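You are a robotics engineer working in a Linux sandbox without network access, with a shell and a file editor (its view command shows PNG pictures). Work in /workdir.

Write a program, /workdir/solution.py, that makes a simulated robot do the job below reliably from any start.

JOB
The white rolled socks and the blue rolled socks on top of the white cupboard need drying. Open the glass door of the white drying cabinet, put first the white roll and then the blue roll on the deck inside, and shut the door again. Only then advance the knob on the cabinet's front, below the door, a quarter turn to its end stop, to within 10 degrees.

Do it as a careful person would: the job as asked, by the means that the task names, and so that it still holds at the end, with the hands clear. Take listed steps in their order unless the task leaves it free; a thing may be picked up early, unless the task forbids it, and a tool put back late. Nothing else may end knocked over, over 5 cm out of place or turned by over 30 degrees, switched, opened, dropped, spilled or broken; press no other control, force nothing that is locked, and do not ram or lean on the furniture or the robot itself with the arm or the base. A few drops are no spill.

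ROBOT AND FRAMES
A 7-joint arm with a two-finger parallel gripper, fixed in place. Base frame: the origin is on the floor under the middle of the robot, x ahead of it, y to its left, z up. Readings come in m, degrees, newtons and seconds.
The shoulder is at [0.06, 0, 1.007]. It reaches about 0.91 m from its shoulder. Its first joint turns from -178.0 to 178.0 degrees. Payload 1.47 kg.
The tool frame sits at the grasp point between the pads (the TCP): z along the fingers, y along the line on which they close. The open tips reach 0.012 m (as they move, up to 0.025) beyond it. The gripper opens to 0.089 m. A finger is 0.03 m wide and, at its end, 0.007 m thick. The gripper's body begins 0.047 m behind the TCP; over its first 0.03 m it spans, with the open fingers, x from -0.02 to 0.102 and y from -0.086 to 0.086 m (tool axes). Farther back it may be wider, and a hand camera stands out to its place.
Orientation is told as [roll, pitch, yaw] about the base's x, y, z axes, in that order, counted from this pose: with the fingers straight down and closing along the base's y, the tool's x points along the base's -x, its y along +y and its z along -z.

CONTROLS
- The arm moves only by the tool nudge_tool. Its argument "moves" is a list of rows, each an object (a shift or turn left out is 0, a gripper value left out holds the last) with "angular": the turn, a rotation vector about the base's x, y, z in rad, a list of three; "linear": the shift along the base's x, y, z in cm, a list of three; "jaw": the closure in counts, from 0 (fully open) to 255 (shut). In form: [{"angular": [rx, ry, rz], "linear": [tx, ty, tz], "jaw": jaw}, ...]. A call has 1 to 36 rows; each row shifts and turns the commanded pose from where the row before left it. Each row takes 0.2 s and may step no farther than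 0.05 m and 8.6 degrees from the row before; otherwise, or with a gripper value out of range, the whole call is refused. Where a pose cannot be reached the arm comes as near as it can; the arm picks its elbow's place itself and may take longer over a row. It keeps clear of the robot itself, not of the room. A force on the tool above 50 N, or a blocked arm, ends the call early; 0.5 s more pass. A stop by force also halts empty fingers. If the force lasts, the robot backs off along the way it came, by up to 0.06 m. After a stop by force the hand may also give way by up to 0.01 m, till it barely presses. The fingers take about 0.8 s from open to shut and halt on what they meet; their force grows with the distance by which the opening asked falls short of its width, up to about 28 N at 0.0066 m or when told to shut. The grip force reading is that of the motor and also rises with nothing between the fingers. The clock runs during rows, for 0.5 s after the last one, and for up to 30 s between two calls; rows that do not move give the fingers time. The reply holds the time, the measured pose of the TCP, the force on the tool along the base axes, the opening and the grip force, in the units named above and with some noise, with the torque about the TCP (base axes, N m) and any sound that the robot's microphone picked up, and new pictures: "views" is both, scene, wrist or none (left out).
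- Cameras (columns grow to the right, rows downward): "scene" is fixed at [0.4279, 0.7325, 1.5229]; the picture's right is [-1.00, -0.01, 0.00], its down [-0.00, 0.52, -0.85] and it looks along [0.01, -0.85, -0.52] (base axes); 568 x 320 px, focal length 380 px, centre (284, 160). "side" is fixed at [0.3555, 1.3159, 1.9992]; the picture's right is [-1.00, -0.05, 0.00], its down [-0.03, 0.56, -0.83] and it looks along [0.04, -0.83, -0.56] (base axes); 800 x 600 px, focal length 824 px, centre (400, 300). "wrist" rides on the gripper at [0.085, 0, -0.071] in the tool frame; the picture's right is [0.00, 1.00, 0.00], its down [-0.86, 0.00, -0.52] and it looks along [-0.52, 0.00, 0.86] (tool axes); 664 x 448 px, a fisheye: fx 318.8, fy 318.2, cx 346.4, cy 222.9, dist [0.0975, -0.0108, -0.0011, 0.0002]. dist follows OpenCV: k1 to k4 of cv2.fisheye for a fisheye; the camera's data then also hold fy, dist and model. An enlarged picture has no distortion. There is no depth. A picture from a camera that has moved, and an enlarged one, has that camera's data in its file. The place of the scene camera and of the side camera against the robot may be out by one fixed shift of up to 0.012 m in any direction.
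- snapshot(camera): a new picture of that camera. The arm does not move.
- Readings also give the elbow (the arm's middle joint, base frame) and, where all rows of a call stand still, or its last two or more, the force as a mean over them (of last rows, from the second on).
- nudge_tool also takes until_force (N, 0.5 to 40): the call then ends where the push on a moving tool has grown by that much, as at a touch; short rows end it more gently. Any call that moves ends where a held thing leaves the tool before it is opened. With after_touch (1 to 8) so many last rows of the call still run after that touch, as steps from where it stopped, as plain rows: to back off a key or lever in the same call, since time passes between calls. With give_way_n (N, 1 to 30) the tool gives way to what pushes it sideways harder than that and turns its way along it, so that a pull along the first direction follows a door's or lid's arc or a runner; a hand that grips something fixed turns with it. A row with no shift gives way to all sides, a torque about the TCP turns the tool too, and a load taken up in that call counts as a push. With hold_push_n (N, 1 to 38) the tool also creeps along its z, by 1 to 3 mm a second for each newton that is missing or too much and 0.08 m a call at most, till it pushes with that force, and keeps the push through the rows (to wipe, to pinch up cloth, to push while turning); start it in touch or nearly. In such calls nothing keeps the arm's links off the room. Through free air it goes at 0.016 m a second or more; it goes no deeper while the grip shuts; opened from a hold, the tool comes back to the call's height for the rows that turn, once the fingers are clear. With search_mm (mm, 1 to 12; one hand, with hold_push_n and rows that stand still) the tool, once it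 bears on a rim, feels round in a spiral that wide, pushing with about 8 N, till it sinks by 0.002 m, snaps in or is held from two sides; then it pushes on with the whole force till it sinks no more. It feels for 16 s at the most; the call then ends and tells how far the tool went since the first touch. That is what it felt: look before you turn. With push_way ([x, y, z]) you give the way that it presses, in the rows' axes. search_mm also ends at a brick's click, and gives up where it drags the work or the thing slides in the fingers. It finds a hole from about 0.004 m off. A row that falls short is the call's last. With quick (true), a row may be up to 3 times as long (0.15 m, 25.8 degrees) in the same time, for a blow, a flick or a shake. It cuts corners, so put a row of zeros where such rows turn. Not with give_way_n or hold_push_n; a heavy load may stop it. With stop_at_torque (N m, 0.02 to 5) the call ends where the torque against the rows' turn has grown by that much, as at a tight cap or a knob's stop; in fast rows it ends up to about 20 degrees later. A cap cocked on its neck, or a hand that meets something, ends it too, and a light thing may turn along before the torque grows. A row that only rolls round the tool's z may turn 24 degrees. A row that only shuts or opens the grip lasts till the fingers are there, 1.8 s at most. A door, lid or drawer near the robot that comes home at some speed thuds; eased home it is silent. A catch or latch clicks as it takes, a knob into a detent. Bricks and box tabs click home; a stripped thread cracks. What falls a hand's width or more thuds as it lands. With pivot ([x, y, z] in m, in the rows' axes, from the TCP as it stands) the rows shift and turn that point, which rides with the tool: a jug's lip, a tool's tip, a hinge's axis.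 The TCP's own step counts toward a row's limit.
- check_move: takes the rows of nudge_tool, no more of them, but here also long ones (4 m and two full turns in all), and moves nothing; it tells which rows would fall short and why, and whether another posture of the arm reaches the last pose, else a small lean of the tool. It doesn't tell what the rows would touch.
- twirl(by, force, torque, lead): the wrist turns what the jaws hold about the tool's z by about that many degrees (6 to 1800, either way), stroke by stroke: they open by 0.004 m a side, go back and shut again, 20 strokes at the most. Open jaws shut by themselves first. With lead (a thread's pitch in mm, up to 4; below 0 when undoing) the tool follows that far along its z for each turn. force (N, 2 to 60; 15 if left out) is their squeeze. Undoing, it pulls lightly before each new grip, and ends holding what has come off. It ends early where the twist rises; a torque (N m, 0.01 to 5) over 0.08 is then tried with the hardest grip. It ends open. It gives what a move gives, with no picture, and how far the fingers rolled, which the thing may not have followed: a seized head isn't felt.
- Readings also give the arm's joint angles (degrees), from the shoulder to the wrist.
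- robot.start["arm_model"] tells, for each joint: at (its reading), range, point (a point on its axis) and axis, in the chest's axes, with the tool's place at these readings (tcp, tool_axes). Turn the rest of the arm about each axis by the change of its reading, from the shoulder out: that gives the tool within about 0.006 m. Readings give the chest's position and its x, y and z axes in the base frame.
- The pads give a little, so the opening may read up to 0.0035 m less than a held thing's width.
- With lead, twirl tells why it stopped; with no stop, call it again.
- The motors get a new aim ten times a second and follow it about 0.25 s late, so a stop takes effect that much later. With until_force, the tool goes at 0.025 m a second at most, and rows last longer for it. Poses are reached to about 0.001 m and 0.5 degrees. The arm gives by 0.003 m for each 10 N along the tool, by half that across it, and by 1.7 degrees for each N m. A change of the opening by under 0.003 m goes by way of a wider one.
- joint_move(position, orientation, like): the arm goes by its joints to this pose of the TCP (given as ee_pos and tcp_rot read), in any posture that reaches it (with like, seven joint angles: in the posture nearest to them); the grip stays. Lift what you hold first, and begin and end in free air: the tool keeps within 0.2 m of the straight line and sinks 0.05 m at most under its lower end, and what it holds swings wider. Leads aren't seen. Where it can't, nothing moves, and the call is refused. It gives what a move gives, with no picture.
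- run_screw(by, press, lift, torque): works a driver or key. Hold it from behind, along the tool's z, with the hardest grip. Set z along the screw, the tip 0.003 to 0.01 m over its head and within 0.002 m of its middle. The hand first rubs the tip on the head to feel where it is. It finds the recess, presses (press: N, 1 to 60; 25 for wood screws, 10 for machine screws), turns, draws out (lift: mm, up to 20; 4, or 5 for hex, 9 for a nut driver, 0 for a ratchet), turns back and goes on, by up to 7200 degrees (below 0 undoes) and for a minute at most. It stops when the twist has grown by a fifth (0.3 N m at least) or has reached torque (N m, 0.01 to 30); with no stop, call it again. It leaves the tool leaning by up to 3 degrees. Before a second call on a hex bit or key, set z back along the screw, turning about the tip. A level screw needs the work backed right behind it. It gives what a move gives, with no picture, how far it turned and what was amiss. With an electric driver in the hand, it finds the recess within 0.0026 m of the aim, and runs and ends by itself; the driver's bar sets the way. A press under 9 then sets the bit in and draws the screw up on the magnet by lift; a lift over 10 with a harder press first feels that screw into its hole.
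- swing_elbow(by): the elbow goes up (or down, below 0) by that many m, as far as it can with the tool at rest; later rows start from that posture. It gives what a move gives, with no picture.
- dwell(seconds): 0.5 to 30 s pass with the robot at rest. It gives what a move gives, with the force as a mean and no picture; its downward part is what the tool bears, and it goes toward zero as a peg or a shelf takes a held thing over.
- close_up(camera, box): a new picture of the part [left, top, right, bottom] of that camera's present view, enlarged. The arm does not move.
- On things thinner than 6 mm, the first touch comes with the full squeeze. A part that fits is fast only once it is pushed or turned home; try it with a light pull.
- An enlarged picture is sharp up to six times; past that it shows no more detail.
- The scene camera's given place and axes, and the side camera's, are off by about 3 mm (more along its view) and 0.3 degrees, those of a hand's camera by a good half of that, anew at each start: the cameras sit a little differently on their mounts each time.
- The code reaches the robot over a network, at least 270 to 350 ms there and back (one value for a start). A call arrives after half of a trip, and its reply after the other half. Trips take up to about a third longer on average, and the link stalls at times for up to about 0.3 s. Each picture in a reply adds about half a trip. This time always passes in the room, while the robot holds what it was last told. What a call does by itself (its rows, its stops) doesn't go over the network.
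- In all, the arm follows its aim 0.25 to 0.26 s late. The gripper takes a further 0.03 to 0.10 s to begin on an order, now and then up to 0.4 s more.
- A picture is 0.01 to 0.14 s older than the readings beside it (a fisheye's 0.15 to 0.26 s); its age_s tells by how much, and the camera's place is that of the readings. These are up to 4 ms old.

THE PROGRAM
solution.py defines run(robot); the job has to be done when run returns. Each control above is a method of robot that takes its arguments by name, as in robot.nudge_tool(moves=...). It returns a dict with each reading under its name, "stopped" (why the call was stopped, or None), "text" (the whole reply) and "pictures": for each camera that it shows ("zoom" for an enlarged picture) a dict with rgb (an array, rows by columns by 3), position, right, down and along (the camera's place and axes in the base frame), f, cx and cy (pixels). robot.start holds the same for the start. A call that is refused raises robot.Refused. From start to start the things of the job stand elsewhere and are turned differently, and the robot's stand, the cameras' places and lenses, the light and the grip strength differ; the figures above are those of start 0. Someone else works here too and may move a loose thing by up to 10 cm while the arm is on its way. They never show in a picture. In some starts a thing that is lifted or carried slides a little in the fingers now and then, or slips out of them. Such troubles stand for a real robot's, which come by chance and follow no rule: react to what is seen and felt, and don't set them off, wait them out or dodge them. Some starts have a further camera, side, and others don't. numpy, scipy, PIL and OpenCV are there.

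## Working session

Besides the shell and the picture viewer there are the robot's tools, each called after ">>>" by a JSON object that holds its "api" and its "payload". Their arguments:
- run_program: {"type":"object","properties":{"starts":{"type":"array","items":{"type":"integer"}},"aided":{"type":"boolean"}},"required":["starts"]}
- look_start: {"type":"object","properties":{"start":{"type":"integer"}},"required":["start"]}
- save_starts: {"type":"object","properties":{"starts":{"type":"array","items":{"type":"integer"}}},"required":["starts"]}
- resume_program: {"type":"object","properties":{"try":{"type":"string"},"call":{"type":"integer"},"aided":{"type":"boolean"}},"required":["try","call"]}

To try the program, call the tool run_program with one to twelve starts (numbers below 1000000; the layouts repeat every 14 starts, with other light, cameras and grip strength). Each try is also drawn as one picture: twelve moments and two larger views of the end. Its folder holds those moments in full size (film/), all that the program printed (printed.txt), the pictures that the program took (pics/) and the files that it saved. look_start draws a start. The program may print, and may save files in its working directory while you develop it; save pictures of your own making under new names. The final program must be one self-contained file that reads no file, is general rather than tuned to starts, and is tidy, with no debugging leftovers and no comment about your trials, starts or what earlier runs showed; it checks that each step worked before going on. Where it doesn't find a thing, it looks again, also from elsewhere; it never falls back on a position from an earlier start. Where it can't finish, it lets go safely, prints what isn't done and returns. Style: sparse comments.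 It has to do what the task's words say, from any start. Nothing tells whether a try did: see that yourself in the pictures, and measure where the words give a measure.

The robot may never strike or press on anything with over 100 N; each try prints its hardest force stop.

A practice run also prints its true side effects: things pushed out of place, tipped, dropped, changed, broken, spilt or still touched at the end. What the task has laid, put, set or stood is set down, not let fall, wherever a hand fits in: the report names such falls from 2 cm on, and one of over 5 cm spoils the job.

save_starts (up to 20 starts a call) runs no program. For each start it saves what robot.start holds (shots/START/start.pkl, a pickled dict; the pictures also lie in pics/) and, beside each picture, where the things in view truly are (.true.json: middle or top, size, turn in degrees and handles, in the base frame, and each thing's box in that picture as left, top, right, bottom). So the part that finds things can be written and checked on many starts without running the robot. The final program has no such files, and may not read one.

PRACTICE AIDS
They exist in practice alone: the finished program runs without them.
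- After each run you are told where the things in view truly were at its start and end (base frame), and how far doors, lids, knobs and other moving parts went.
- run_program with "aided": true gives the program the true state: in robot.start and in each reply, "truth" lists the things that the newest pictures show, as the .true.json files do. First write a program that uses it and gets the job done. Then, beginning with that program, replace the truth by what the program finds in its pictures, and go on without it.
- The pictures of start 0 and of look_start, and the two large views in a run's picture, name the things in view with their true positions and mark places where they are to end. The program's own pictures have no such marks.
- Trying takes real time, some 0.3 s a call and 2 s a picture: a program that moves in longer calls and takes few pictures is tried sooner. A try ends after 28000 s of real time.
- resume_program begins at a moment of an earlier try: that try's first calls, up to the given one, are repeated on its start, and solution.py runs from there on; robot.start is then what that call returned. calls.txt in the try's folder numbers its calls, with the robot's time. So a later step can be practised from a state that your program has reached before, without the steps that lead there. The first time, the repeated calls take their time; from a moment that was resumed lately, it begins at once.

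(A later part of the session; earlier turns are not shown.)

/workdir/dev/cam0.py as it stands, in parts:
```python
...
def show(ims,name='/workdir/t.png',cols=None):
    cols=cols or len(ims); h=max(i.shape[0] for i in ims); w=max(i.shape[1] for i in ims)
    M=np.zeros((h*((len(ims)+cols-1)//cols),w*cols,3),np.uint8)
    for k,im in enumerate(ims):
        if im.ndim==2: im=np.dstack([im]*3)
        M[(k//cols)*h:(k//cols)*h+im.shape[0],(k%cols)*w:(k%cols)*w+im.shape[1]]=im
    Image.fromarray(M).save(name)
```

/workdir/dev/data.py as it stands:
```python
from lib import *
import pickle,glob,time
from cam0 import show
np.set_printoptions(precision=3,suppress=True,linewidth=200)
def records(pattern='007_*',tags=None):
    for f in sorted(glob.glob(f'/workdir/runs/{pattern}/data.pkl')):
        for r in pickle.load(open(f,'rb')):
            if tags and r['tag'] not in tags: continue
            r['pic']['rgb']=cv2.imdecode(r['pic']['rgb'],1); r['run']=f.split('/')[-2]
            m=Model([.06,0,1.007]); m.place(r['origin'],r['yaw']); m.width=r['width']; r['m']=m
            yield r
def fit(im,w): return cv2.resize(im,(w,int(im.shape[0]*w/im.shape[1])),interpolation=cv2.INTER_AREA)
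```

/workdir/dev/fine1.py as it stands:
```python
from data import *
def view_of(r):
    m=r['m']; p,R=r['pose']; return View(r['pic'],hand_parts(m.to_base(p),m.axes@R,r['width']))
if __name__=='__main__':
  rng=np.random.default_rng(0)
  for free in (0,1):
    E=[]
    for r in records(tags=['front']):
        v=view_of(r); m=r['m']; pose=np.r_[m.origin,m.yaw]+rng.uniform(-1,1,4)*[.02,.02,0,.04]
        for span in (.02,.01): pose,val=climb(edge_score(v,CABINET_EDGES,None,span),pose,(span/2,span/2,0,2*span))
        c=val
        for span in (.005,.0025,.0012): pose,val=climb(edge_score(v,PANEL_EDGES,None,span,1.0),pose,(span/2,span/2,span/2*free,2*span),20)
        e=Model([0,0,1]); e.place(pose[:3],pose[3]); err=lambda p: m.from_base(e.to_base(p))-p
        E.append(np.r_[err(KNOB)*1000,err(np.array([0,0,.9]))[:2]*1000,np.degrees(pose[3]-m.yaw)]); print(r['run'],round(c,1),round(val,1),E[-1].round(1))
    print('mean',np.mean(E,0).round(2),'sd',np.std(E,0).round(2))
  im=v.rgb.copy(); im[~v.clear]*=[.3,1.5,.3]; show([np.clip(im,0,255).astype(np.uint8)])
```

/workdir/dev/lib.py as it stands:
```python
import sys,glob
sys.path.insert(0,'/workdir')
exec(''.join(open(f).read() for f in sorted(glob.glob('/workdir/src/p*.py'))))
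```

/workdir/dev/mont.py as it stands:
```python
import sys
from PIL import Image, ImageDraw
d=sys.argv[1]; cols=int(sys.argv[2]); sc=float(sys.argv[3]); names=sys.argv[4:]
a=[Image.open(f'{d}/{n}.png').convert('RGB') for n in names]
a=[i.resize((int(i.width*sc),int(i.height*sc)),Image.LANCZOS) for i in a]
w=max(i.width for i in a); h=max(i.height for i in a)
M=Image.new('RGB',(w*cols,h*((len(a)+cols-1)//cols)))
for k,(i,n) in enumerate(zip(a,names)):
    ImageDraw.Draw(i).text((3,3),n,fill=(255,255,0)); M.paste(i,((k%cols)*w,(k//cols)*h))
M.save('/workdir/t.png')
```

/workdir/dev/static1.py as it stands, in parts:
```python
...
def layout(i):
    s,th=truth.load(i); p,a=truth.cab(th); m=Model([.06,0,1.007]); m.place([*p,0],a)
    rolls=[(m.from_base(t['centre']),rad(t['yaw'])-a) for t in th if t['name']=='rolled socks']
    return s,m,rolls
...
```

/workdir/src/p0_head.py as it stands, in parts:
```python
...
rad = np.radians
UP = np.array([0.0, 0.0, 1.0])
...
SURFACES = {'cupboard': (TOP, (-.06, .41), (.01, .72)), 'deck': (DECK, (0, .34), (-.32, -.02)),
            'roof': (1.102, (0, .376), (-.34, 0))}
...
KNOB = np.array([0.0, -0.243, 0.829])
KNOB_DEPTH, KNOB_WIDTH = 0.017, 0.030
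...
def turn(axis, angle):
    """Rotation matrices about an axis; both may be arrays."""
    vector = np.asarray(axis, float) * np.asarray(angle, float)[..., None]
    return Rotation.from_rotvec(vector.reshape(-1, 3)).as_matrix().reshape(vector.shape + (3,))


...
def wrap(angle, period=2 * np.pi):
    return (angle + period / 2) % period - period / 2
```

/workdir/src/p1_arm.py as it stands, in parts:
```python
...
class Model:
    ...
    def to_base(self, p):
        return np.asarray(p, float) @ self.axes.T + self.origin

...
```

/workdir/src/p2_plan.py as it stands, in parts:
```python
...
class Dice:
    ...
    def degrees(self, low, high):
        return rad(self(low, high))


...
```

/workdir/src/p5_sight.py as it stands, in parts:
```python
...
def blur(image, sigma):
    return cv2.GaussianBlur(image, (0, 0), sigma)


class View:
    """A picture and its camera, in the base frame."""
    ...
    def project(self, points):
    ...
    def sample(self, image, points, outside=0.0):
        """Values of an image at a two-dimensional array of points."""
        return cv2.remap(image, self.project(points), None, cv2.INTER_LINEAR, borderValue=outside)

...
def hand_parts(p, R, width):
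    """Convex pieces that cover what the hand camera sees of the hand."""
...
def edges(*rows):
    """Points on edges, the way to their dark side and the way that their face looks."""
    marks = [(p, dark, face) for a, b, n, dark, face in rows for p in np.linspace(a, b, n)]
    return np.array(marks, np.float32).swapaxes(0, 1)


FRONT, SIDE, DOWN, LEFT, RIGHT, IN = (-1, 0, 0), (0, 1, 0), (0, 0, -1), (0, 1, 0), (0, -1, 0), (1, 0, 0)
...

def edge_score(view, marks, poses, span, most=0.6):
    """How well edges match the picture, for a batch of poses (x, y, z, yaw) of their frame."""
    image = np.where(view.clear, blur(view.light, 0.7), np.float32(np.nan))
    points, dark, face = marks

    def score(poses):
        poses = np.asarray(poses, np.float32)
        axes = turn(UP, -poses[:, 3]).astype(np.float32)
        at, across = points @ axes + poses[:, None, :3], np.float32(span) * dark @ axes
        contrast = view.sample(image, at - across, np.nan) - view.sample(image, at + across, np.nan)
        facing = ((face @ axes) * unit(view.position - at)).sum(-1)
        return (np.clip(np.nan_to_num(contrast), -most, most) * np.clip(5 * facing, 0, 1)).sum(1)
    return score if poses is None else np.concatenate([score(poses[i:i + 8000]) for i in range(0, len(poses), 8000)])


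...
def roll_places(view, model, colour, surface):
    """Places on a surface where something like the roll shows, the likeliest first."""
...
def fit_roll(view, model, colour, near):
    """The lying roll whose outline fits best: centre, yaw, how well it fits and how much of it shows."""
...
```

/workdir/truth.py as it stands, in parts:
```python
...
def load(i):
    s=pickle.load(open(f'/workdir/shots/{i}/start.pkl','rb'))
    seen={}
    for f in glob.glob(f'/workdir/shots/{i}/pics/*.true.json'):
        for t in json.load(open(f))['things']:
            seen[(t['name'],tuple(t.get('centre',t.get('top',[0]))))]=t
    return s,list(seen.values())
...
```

View /workdir/t.png

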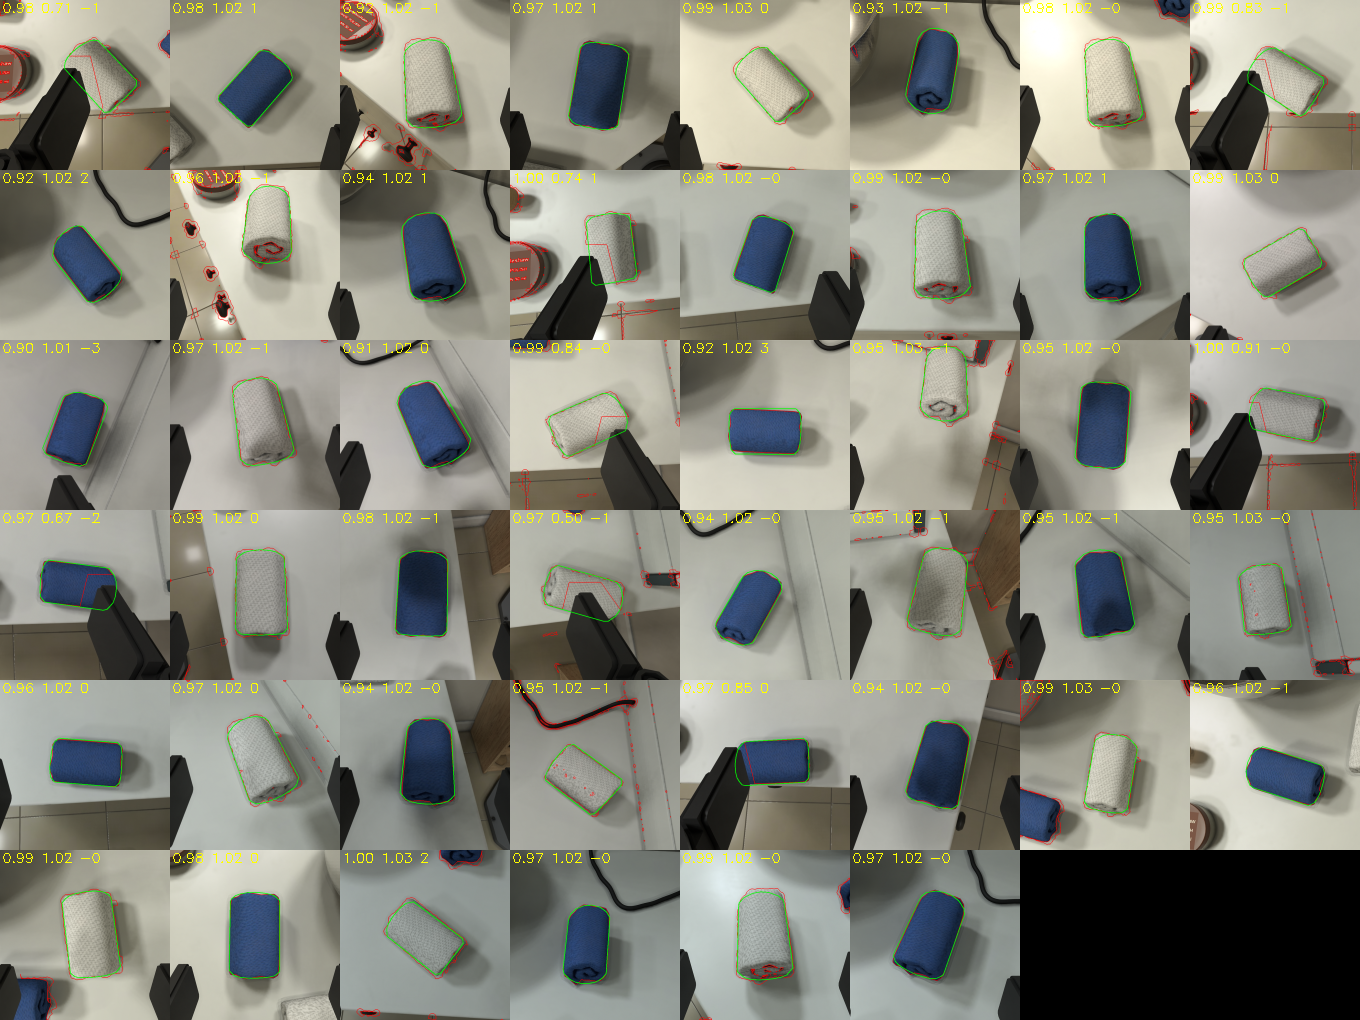

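```bash
cd /workdir/dev && cat > roll2.py <<'EOF'
from fine1 import *
for r in records(tags=['over','overzoom']):
    v=view_of(r); m=r['m']; out=f"{r['run'][4:]:8s} {r['tag']:8s}"
    for col in ('white','blue'):
        pl=roll_places(v,m,col,SURFACES['cupboard'])[:5]
        fits=sorted([fit_roll(v,m,col,p) for p in pl],key=lambda f:-f[2]*min(f[3],1))
        out+=f' | {col} '+' '.join(f"{min([np.linalg.norm(p-c) for c,y in r['rolls']]+[9])*1000:.0f}({q:.2f},{s:.1f})" for p,y,q,s in fits[:3])
    print(out)
EOF
timeout 500 python roll2.py; cd ..; python - <<'EOF'
from PIL import Image, ImageDraw
ims=[]
for i in range(14):
    im=Image.open(f'/workdir/shots/{i}/pics/000_scene.png').convert('RGB').resize((398,224)); ImageDraw.Draw(im).text((3,3),str(i),fill=(255,255,0)); ims.append(im)
M=Image.new('RGB',(398*4,224*4))
for k,im in enumerate(ims): M.paste(im,((k%4)*398,(k//4)*224))
M.save('t.png')
EOF
```

```text
start0   over     | white 8(0.82,0.8) 231(0.31,1.1) 285(0.27,1.1) | blue 3(0.96,1.0)
start0   overzoom | white 7(0.93,0.8) 362(0.31,0.7) 335(0.31,0.6) | blue 5(0.95,1.0)
start1   over     | white 6(0.93,1.1) 243(0.41,1.0) 151(0.31,0.5) | blue 6(0.87,1.1)
start1   overzoom | white 6(0.99,1.1) 241(0.29,1.1) 143(0.28,0.9) | blue 4(0.88,1.1)
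start10  over     | white 6(0.97,0.9) 241(0.44,0.9) 311(0.20,1.0) | blue 7(0.88,1.0)
start10  overzoom | white 6(0.99,0.9) 231(0.49,0.5) 180(0.27,0.9) | blue 6(0.89,1.0)
start11  over     | white 8(0.94,0.8) 7(0.95,0.8) 216(0.33,1.1) | blue 6(0.94,1.1)
start11  overzoom | white 6(0.97,0.8) 380(0.28,0.7) 362(0.29,0.7) | blue 5(0.94,1.1)
start12  over     | white 8(0.50,1.1) 209(0.31,1.1) 262(0.32,0.7) | blue 4(0.85,1.0)
start12  overzoom | white 6(0.89,1.1) 319(0.21,0.4) 158(0.06,1.0) | blue 1(0.86,1.0)
start2   over     | white 5(0.98,0.9) 301(0.34,0.7) 438(0.16,1.0) | blue 2(0.85,1.1)
start2   overzoom | white 5(0.98,0.9) 236(0.30,0.8) 300(0.25,0.9) | blue 2(0.91,1.0)
start3   over     | white 8(0.95,1.0) 260(0.32,1.1) 379(0.42,0.7) | blue 4(0.96,0.7)
start3   overzoom | white 7(0.98,0.9) 383(0.29,0.7) 380(0.22,0.8) | blue 6(0.97,0.7)
start4   over     | white 5(0.87,0.6) 6(0.84,0.5) 209(0.58,0.3) | blue 5(0.88,1.1)
start4   overzoom | white 6(0.95,0.5) 6(0.92,0.5) 220(0.18,0.5) | blue 5(0.90,1.0)
start5   over     | white 3(0.91,1.1) 271(0.32,0.6) 300(0.27,0.3) | blue 2(0.93,1.0)
start5   overzoom | white 3(0.93,1.1) 273(0.23,0.8) 308(0.26,0.7) | blue 2(0.92,1.1)
start6   over     | white 3(0.88,1.1) 3(0.86,1.1) 187(0.42,0.9) | blue 5(0.96,0.9)
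start6   overzoom | white 2(0.96,1.0) 176(0.26,1.1) 264(0.43,0.5) | blue 5(0.95,0.9)
start7   over     | white 8(0.97,1.1) 182(0.31,1.1) 292(0.32,0.8) | blue 5(0.88,1.1)
start7   overzoom | white 7(0.96,1.1) 294(0.28,0.8) 167(0.13,1.0) | blue 5(0.92,1.1)
start9   over     | white 4(0.99,1.1) 229(0.48,1.0) 349(0.44,1.1) | blue 4(0.94,1.1)
start9   overzoom | white 3(1.00,1.1) 179(0.32,0.9) 221(0.29,1.1) | blue 5(0.93,1.1)
```

View /workdir/t.png

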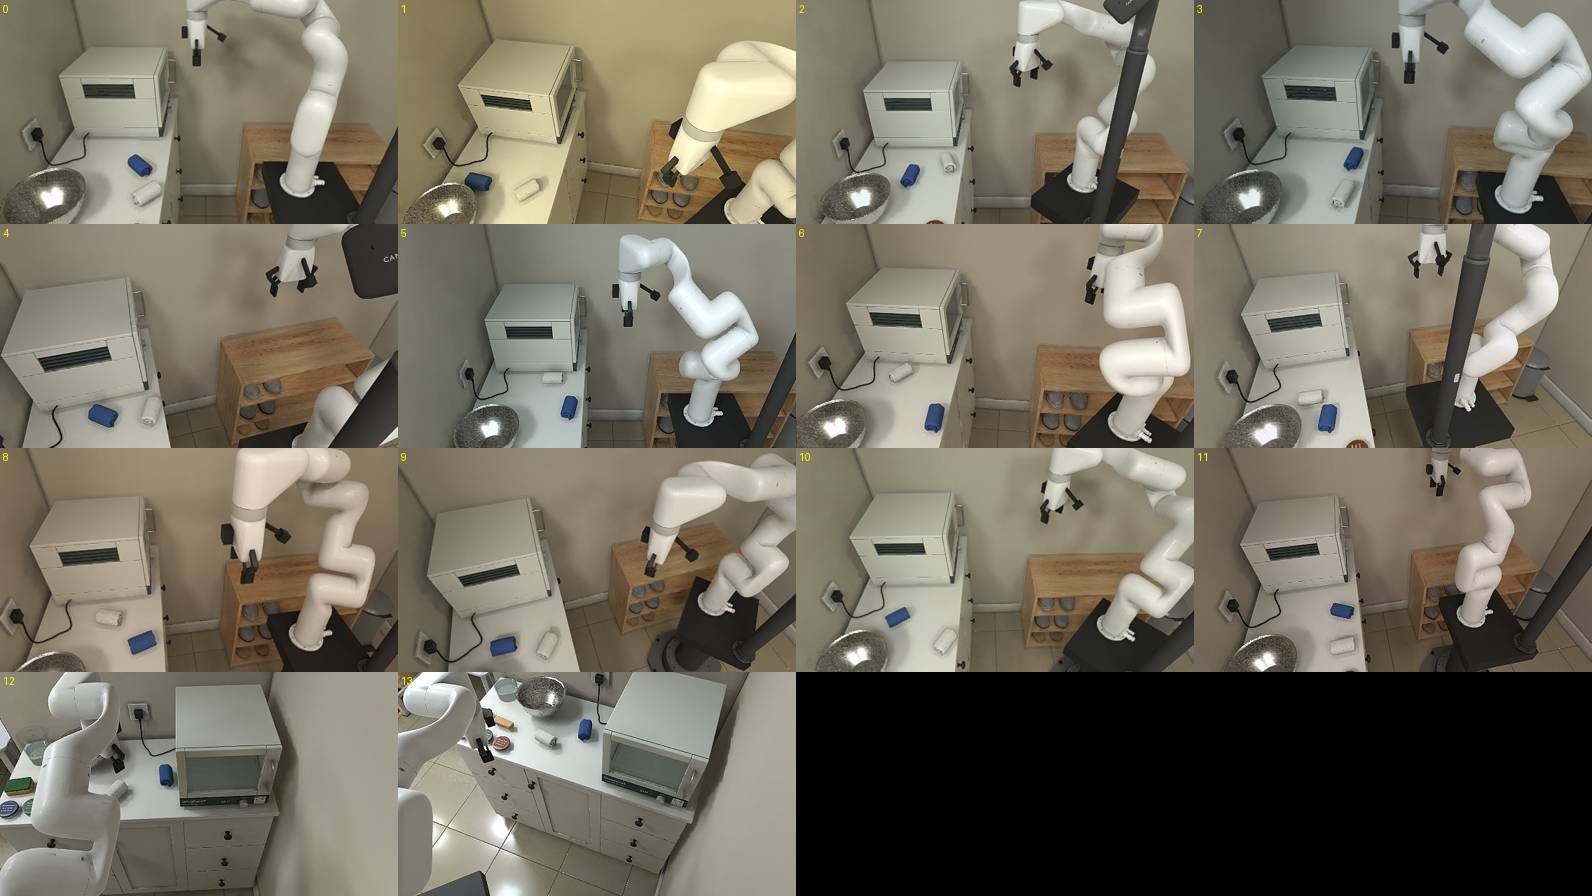

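```bash
cd /workdir && ls runs/006_start8/pics | grep png | tr '\n' ' '; cat runs/006_start8/pics/139_wrist.json; grep -n "knob\|door \[" runs/006_start8/printed.txt | head -30; python dev/mont.py runs/006_start8/pics 3 0.75 $(ls runs/006_start8/pics | grep wrist.png | sed 's/.png//' | awk '$1>"098"' | awk 'NR<=8 || NR>=15' | tr '\n' ' ')
```

```text
000_scene.png 000_side.png 000_wrist.png 001_side.png 002_side.png 007_wrist.png 014_wrist.png 027_side.png 028_wrist.png 034_wrist.png 045_side.png 047_wrist.png 052_wrist.png 055_wrist.png 059_wrist.png 060_side.png 068_wrist.png 070_wrist.png 075_wrist.png 076_side.png 081_wrist.png 083_wrist.png 087_wrist.png 088_side.png 092_wrist.png 094_wrist.png 099_wrist.png 100_side.png 105_wrist.png 116_side.png 117_wrist.png 122_wrist.png 133_side.png 134_wrist.png 139_wrist.png 142_wrist.png 144_wrist.png 146_wrist.png 148_wrist.png 151_wrist.png 153_wrist.png 155_wrist.png 157_wrist.png 159_wrist.png 162_wrist.png {"position": [0.5157, -0.4001, 0.9095], "right": [0.014, -0.6182, 0.7859], "down": [-0.7898, -0.4887, -0.3704], "along": [0.6131, -0.6156, -0.4951], "f": 318.8, "cx": 346.4, "cy": 222.9, "fy": 318.2, "dist": [0.0975, -0.0108, -0.0011, 0.0002], "model": "fisheye", "age_s": 0.211}9:door [60.1]
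17:door [106.2]
45:door [60.5]
54:door [0.0]
55:at knob t 299.7 F [1.1 0.4 0.3] T [0.02, 0.0, -0.03] w 0.0406 0.0 None []
57:  knob 7 t 303.7 F [-3.7  2.4  3. ] T [0.0, -0.18, -0.16] w 0.0285 19.5 None []
59:  knob 9 t 306.2 F [-3.   4.   2.8] T [0.04, -0.05, 0.1] w 0.0285 20.1 None []
61:  knob 11 t 308.7 F [-2.4  2.1  3.5] T [-0.01, -0.07, 0.07] w 0.0285 20.5 None []
63:  knob 13 t 311.2 F [-6.7  4.1  6. ] T [0.05, -0.09, -0.06] w 0.0285 20.2 None []
65:  knob 15 t 313.7 F [-6.   4.1  6.6] T [0.11, 0.02, 0.21] w 0.0285 20.1 None []
67:  knob 17 t 316.2 F [-8.9  4.   8. ] T [0.2, -0.04, 0.05] w 0.0285 20.2 None []
69:  knob 19 t 318.7 F [-6.9  3.3  7.1] T [0.04, -0.1, 0.23] w 0.0285 19.9 None []
71:  knob 20 t 320.8 F [-9.1  4.6  7.5] T [-0.06, -0.11, 0.22] w 0.0285 19.9 None []
```

View /workdir/t.png

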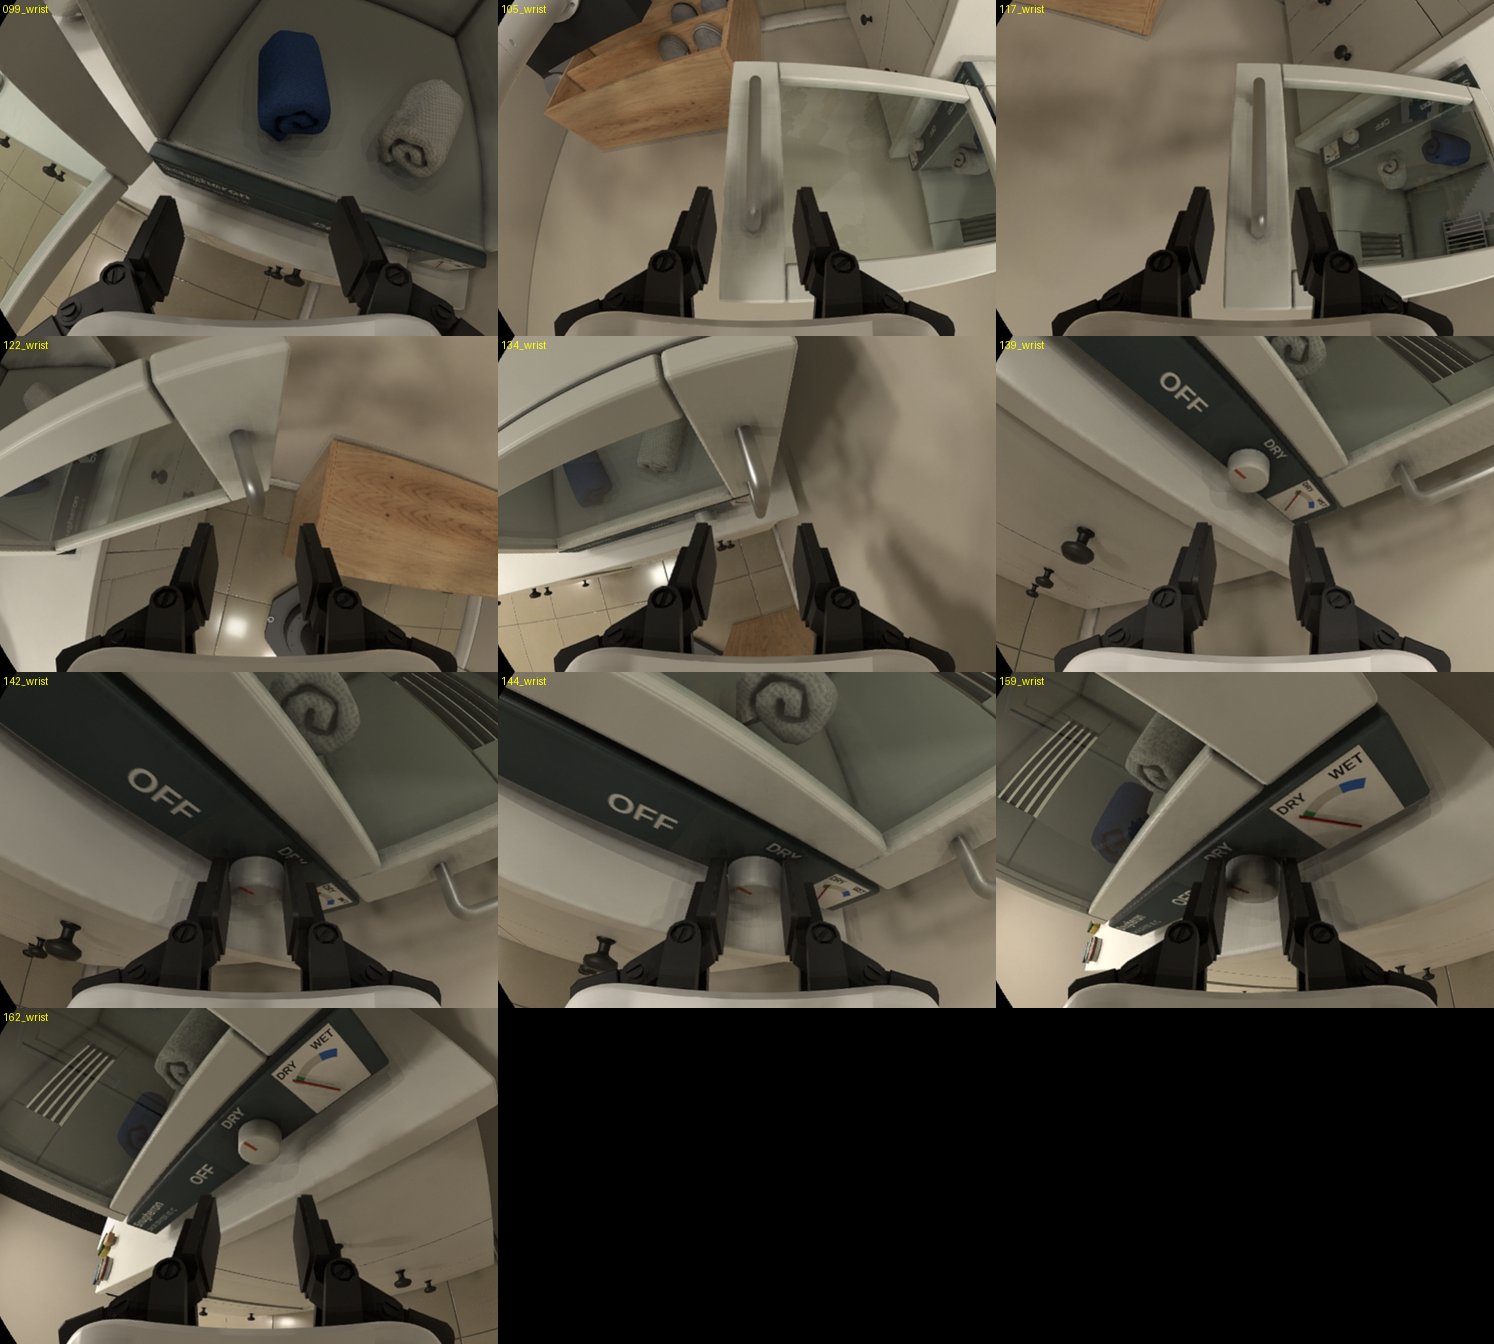

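```bash
cd /workdir && python - <<'EOF'
s=open('src/p5_sight.py').read()
s=s.replace('''

def edge_score(''','''DOOR_EDGES = edges(
    ((.003, -.03, .9), (.003, -.03, 1.06), 12, RIGHT, FRONT), ((.003, -.288, .9), (.003, -.288, 1.06), 24, LEFT, FRONT),
    ((.003, -.04, 1.073), (.003, -.28, 1.073), 24, DOWN, FRONT), ((.012, -.04, .889), (.012, -.28, .889), 24, UP, FRONT))


def edge_score(''')
s+='''

def door_angle(view, model):
    """The door's angle at which its window's edges fit best, and how well."""
    angles = rad(np.arange(-3, 113, 0.25))
    poses = np.c_[np.tile(model.origin, (len(angles), 1)), model.yaw - angles]
    scores = sum(edge_score(view, DOOR_EDGES, poses, span, 0.3) for span in (0.003, 0.006))
    return angles[scores.argmax()], scores.max()


def knob_angle(view, model):
    """How far the red mark on the knob's face has turned from OFF; None if it doesn't show."""
    left, up = np.mgrid[-.018:.018:.0003, -.018:.018:.0003]
    face = KNOB + np.dstack([np.full(left.shape, -KNOB_DEPTH), left, up])
    colour = blur(view.sample(view.rgb, model.to_base(face)), 1) + 8
    redness = np.log(colour[..., 0] / colour[..., 1:].mean(2))
    redness = (redness - np.median(redness[np.hypot(left, up) < .011])) * (np.hypot(left, up) < .017)
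    if redness.max() < 0.25:
        return None
    parts, _ = ndimage.label(redness > 0.5 * redness.max())
    mark = parts == parts.flat[redness.argmax()]
    spread, ways = np.linalg.eigh(np.cov(left[mark], up[mark]))
    if not spread[1] > max(4 * spread[0], 0.0012 ** 2):
        return None
    return wrap(np.arctan2(ways[1, 1], ways[0, 1]) - np.pi / 4, np.pi) + np.pi / 4
'''
open('src/p5_sight.py','w').write(s)
EOF
cat > dev/door2.py <<'EOF'
from static1 import *
import json
from PIL import Image
from cam0 import show
s,m,_=layout(8)
def view(n,w):
    d='/workdir/runs/006_start8/pics/%03d_wrist'%n; p=json.load(open(d+'.json')); p['rgb']=np.array(Image.open(d+'.png').convert('RGB'))
    C=np.array([[0,1,0],[-.857,0,-.515],[-.515,0,.857]]); R=np.array([p['right'],p['down'],p['along']]).T@C
    return View(p,hand_parts(np.array(p['position'])-R@[.085,0,-.071],R,w))
ims=[]
for n,a in ((7,0),(14,0),(28,60.1),(34,60.1),(47,106.2),(105,106.2),(117,60.5),(122,60.5),(134,0),(139,0),(162,0),(99,106)):
    v=view(n,.042 if n not in (7,99) else .085); d,sc=door_angle(v,m)
    angles = rad(np.arange(-3, 113, 0.25)); poses = np.c_[np.tile(m.origin, (len(angles), 1)), m.yaw - angles]
    S=sum(edge_score(v, DOOR_EDGES, poses, span, 0.3) for span in (0.003, 0.006))
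    print(n,a,round(np.degrees(d),1),round(sc,1),'second',round(S[abs(angles-d)>rad(6)].max(),1))
    im=v.rgb.astype(np.uint8).copy()
    for p in v.project(m.to_base(DOOR_EDGES[0]@turn(UP,-rad(a)).T)): cv2.circle(im,tuple(p.round().astype(int)),2,(255,0,0),-1)
    ims.append(cv2.resize(im,None,None,.72,.72,cv2.INTER_AREA))
for n in (7,139,142,159,162):
    a=knob_angle(view(n,.04),m); print(n,a if a is None else np.degrees(a))
show(ims[:9],cols=3)
EOF
cd dev; timeout 100 python door2.py
```

```text
7 0 -1.8 38.9 second 12.5
14 0 0.5 20.6 second 0.7
28 60.1 59.5 26.3 second 9.4
34 60.1 60.5 26.3 second 9.5
47 106.2 106.5 24.2 second 8.0
105 106.2 106.5 27.3 second 17.5
117 60.5 60.3 27.9 second 17.1
122 60.5 60.3 24.6 second 9.0
134 0 0.0 22.2 second 1.8
139 0 -2.0 15.6 second 5.5
162 0 -3.0 16.0 second 4.9
99 106 0.2 8.9 second 4.6
7 -2.51860108067763
139 0.0
142 -1.6606574175337288
159 89.52011091592504
162 90.31410488927594
```

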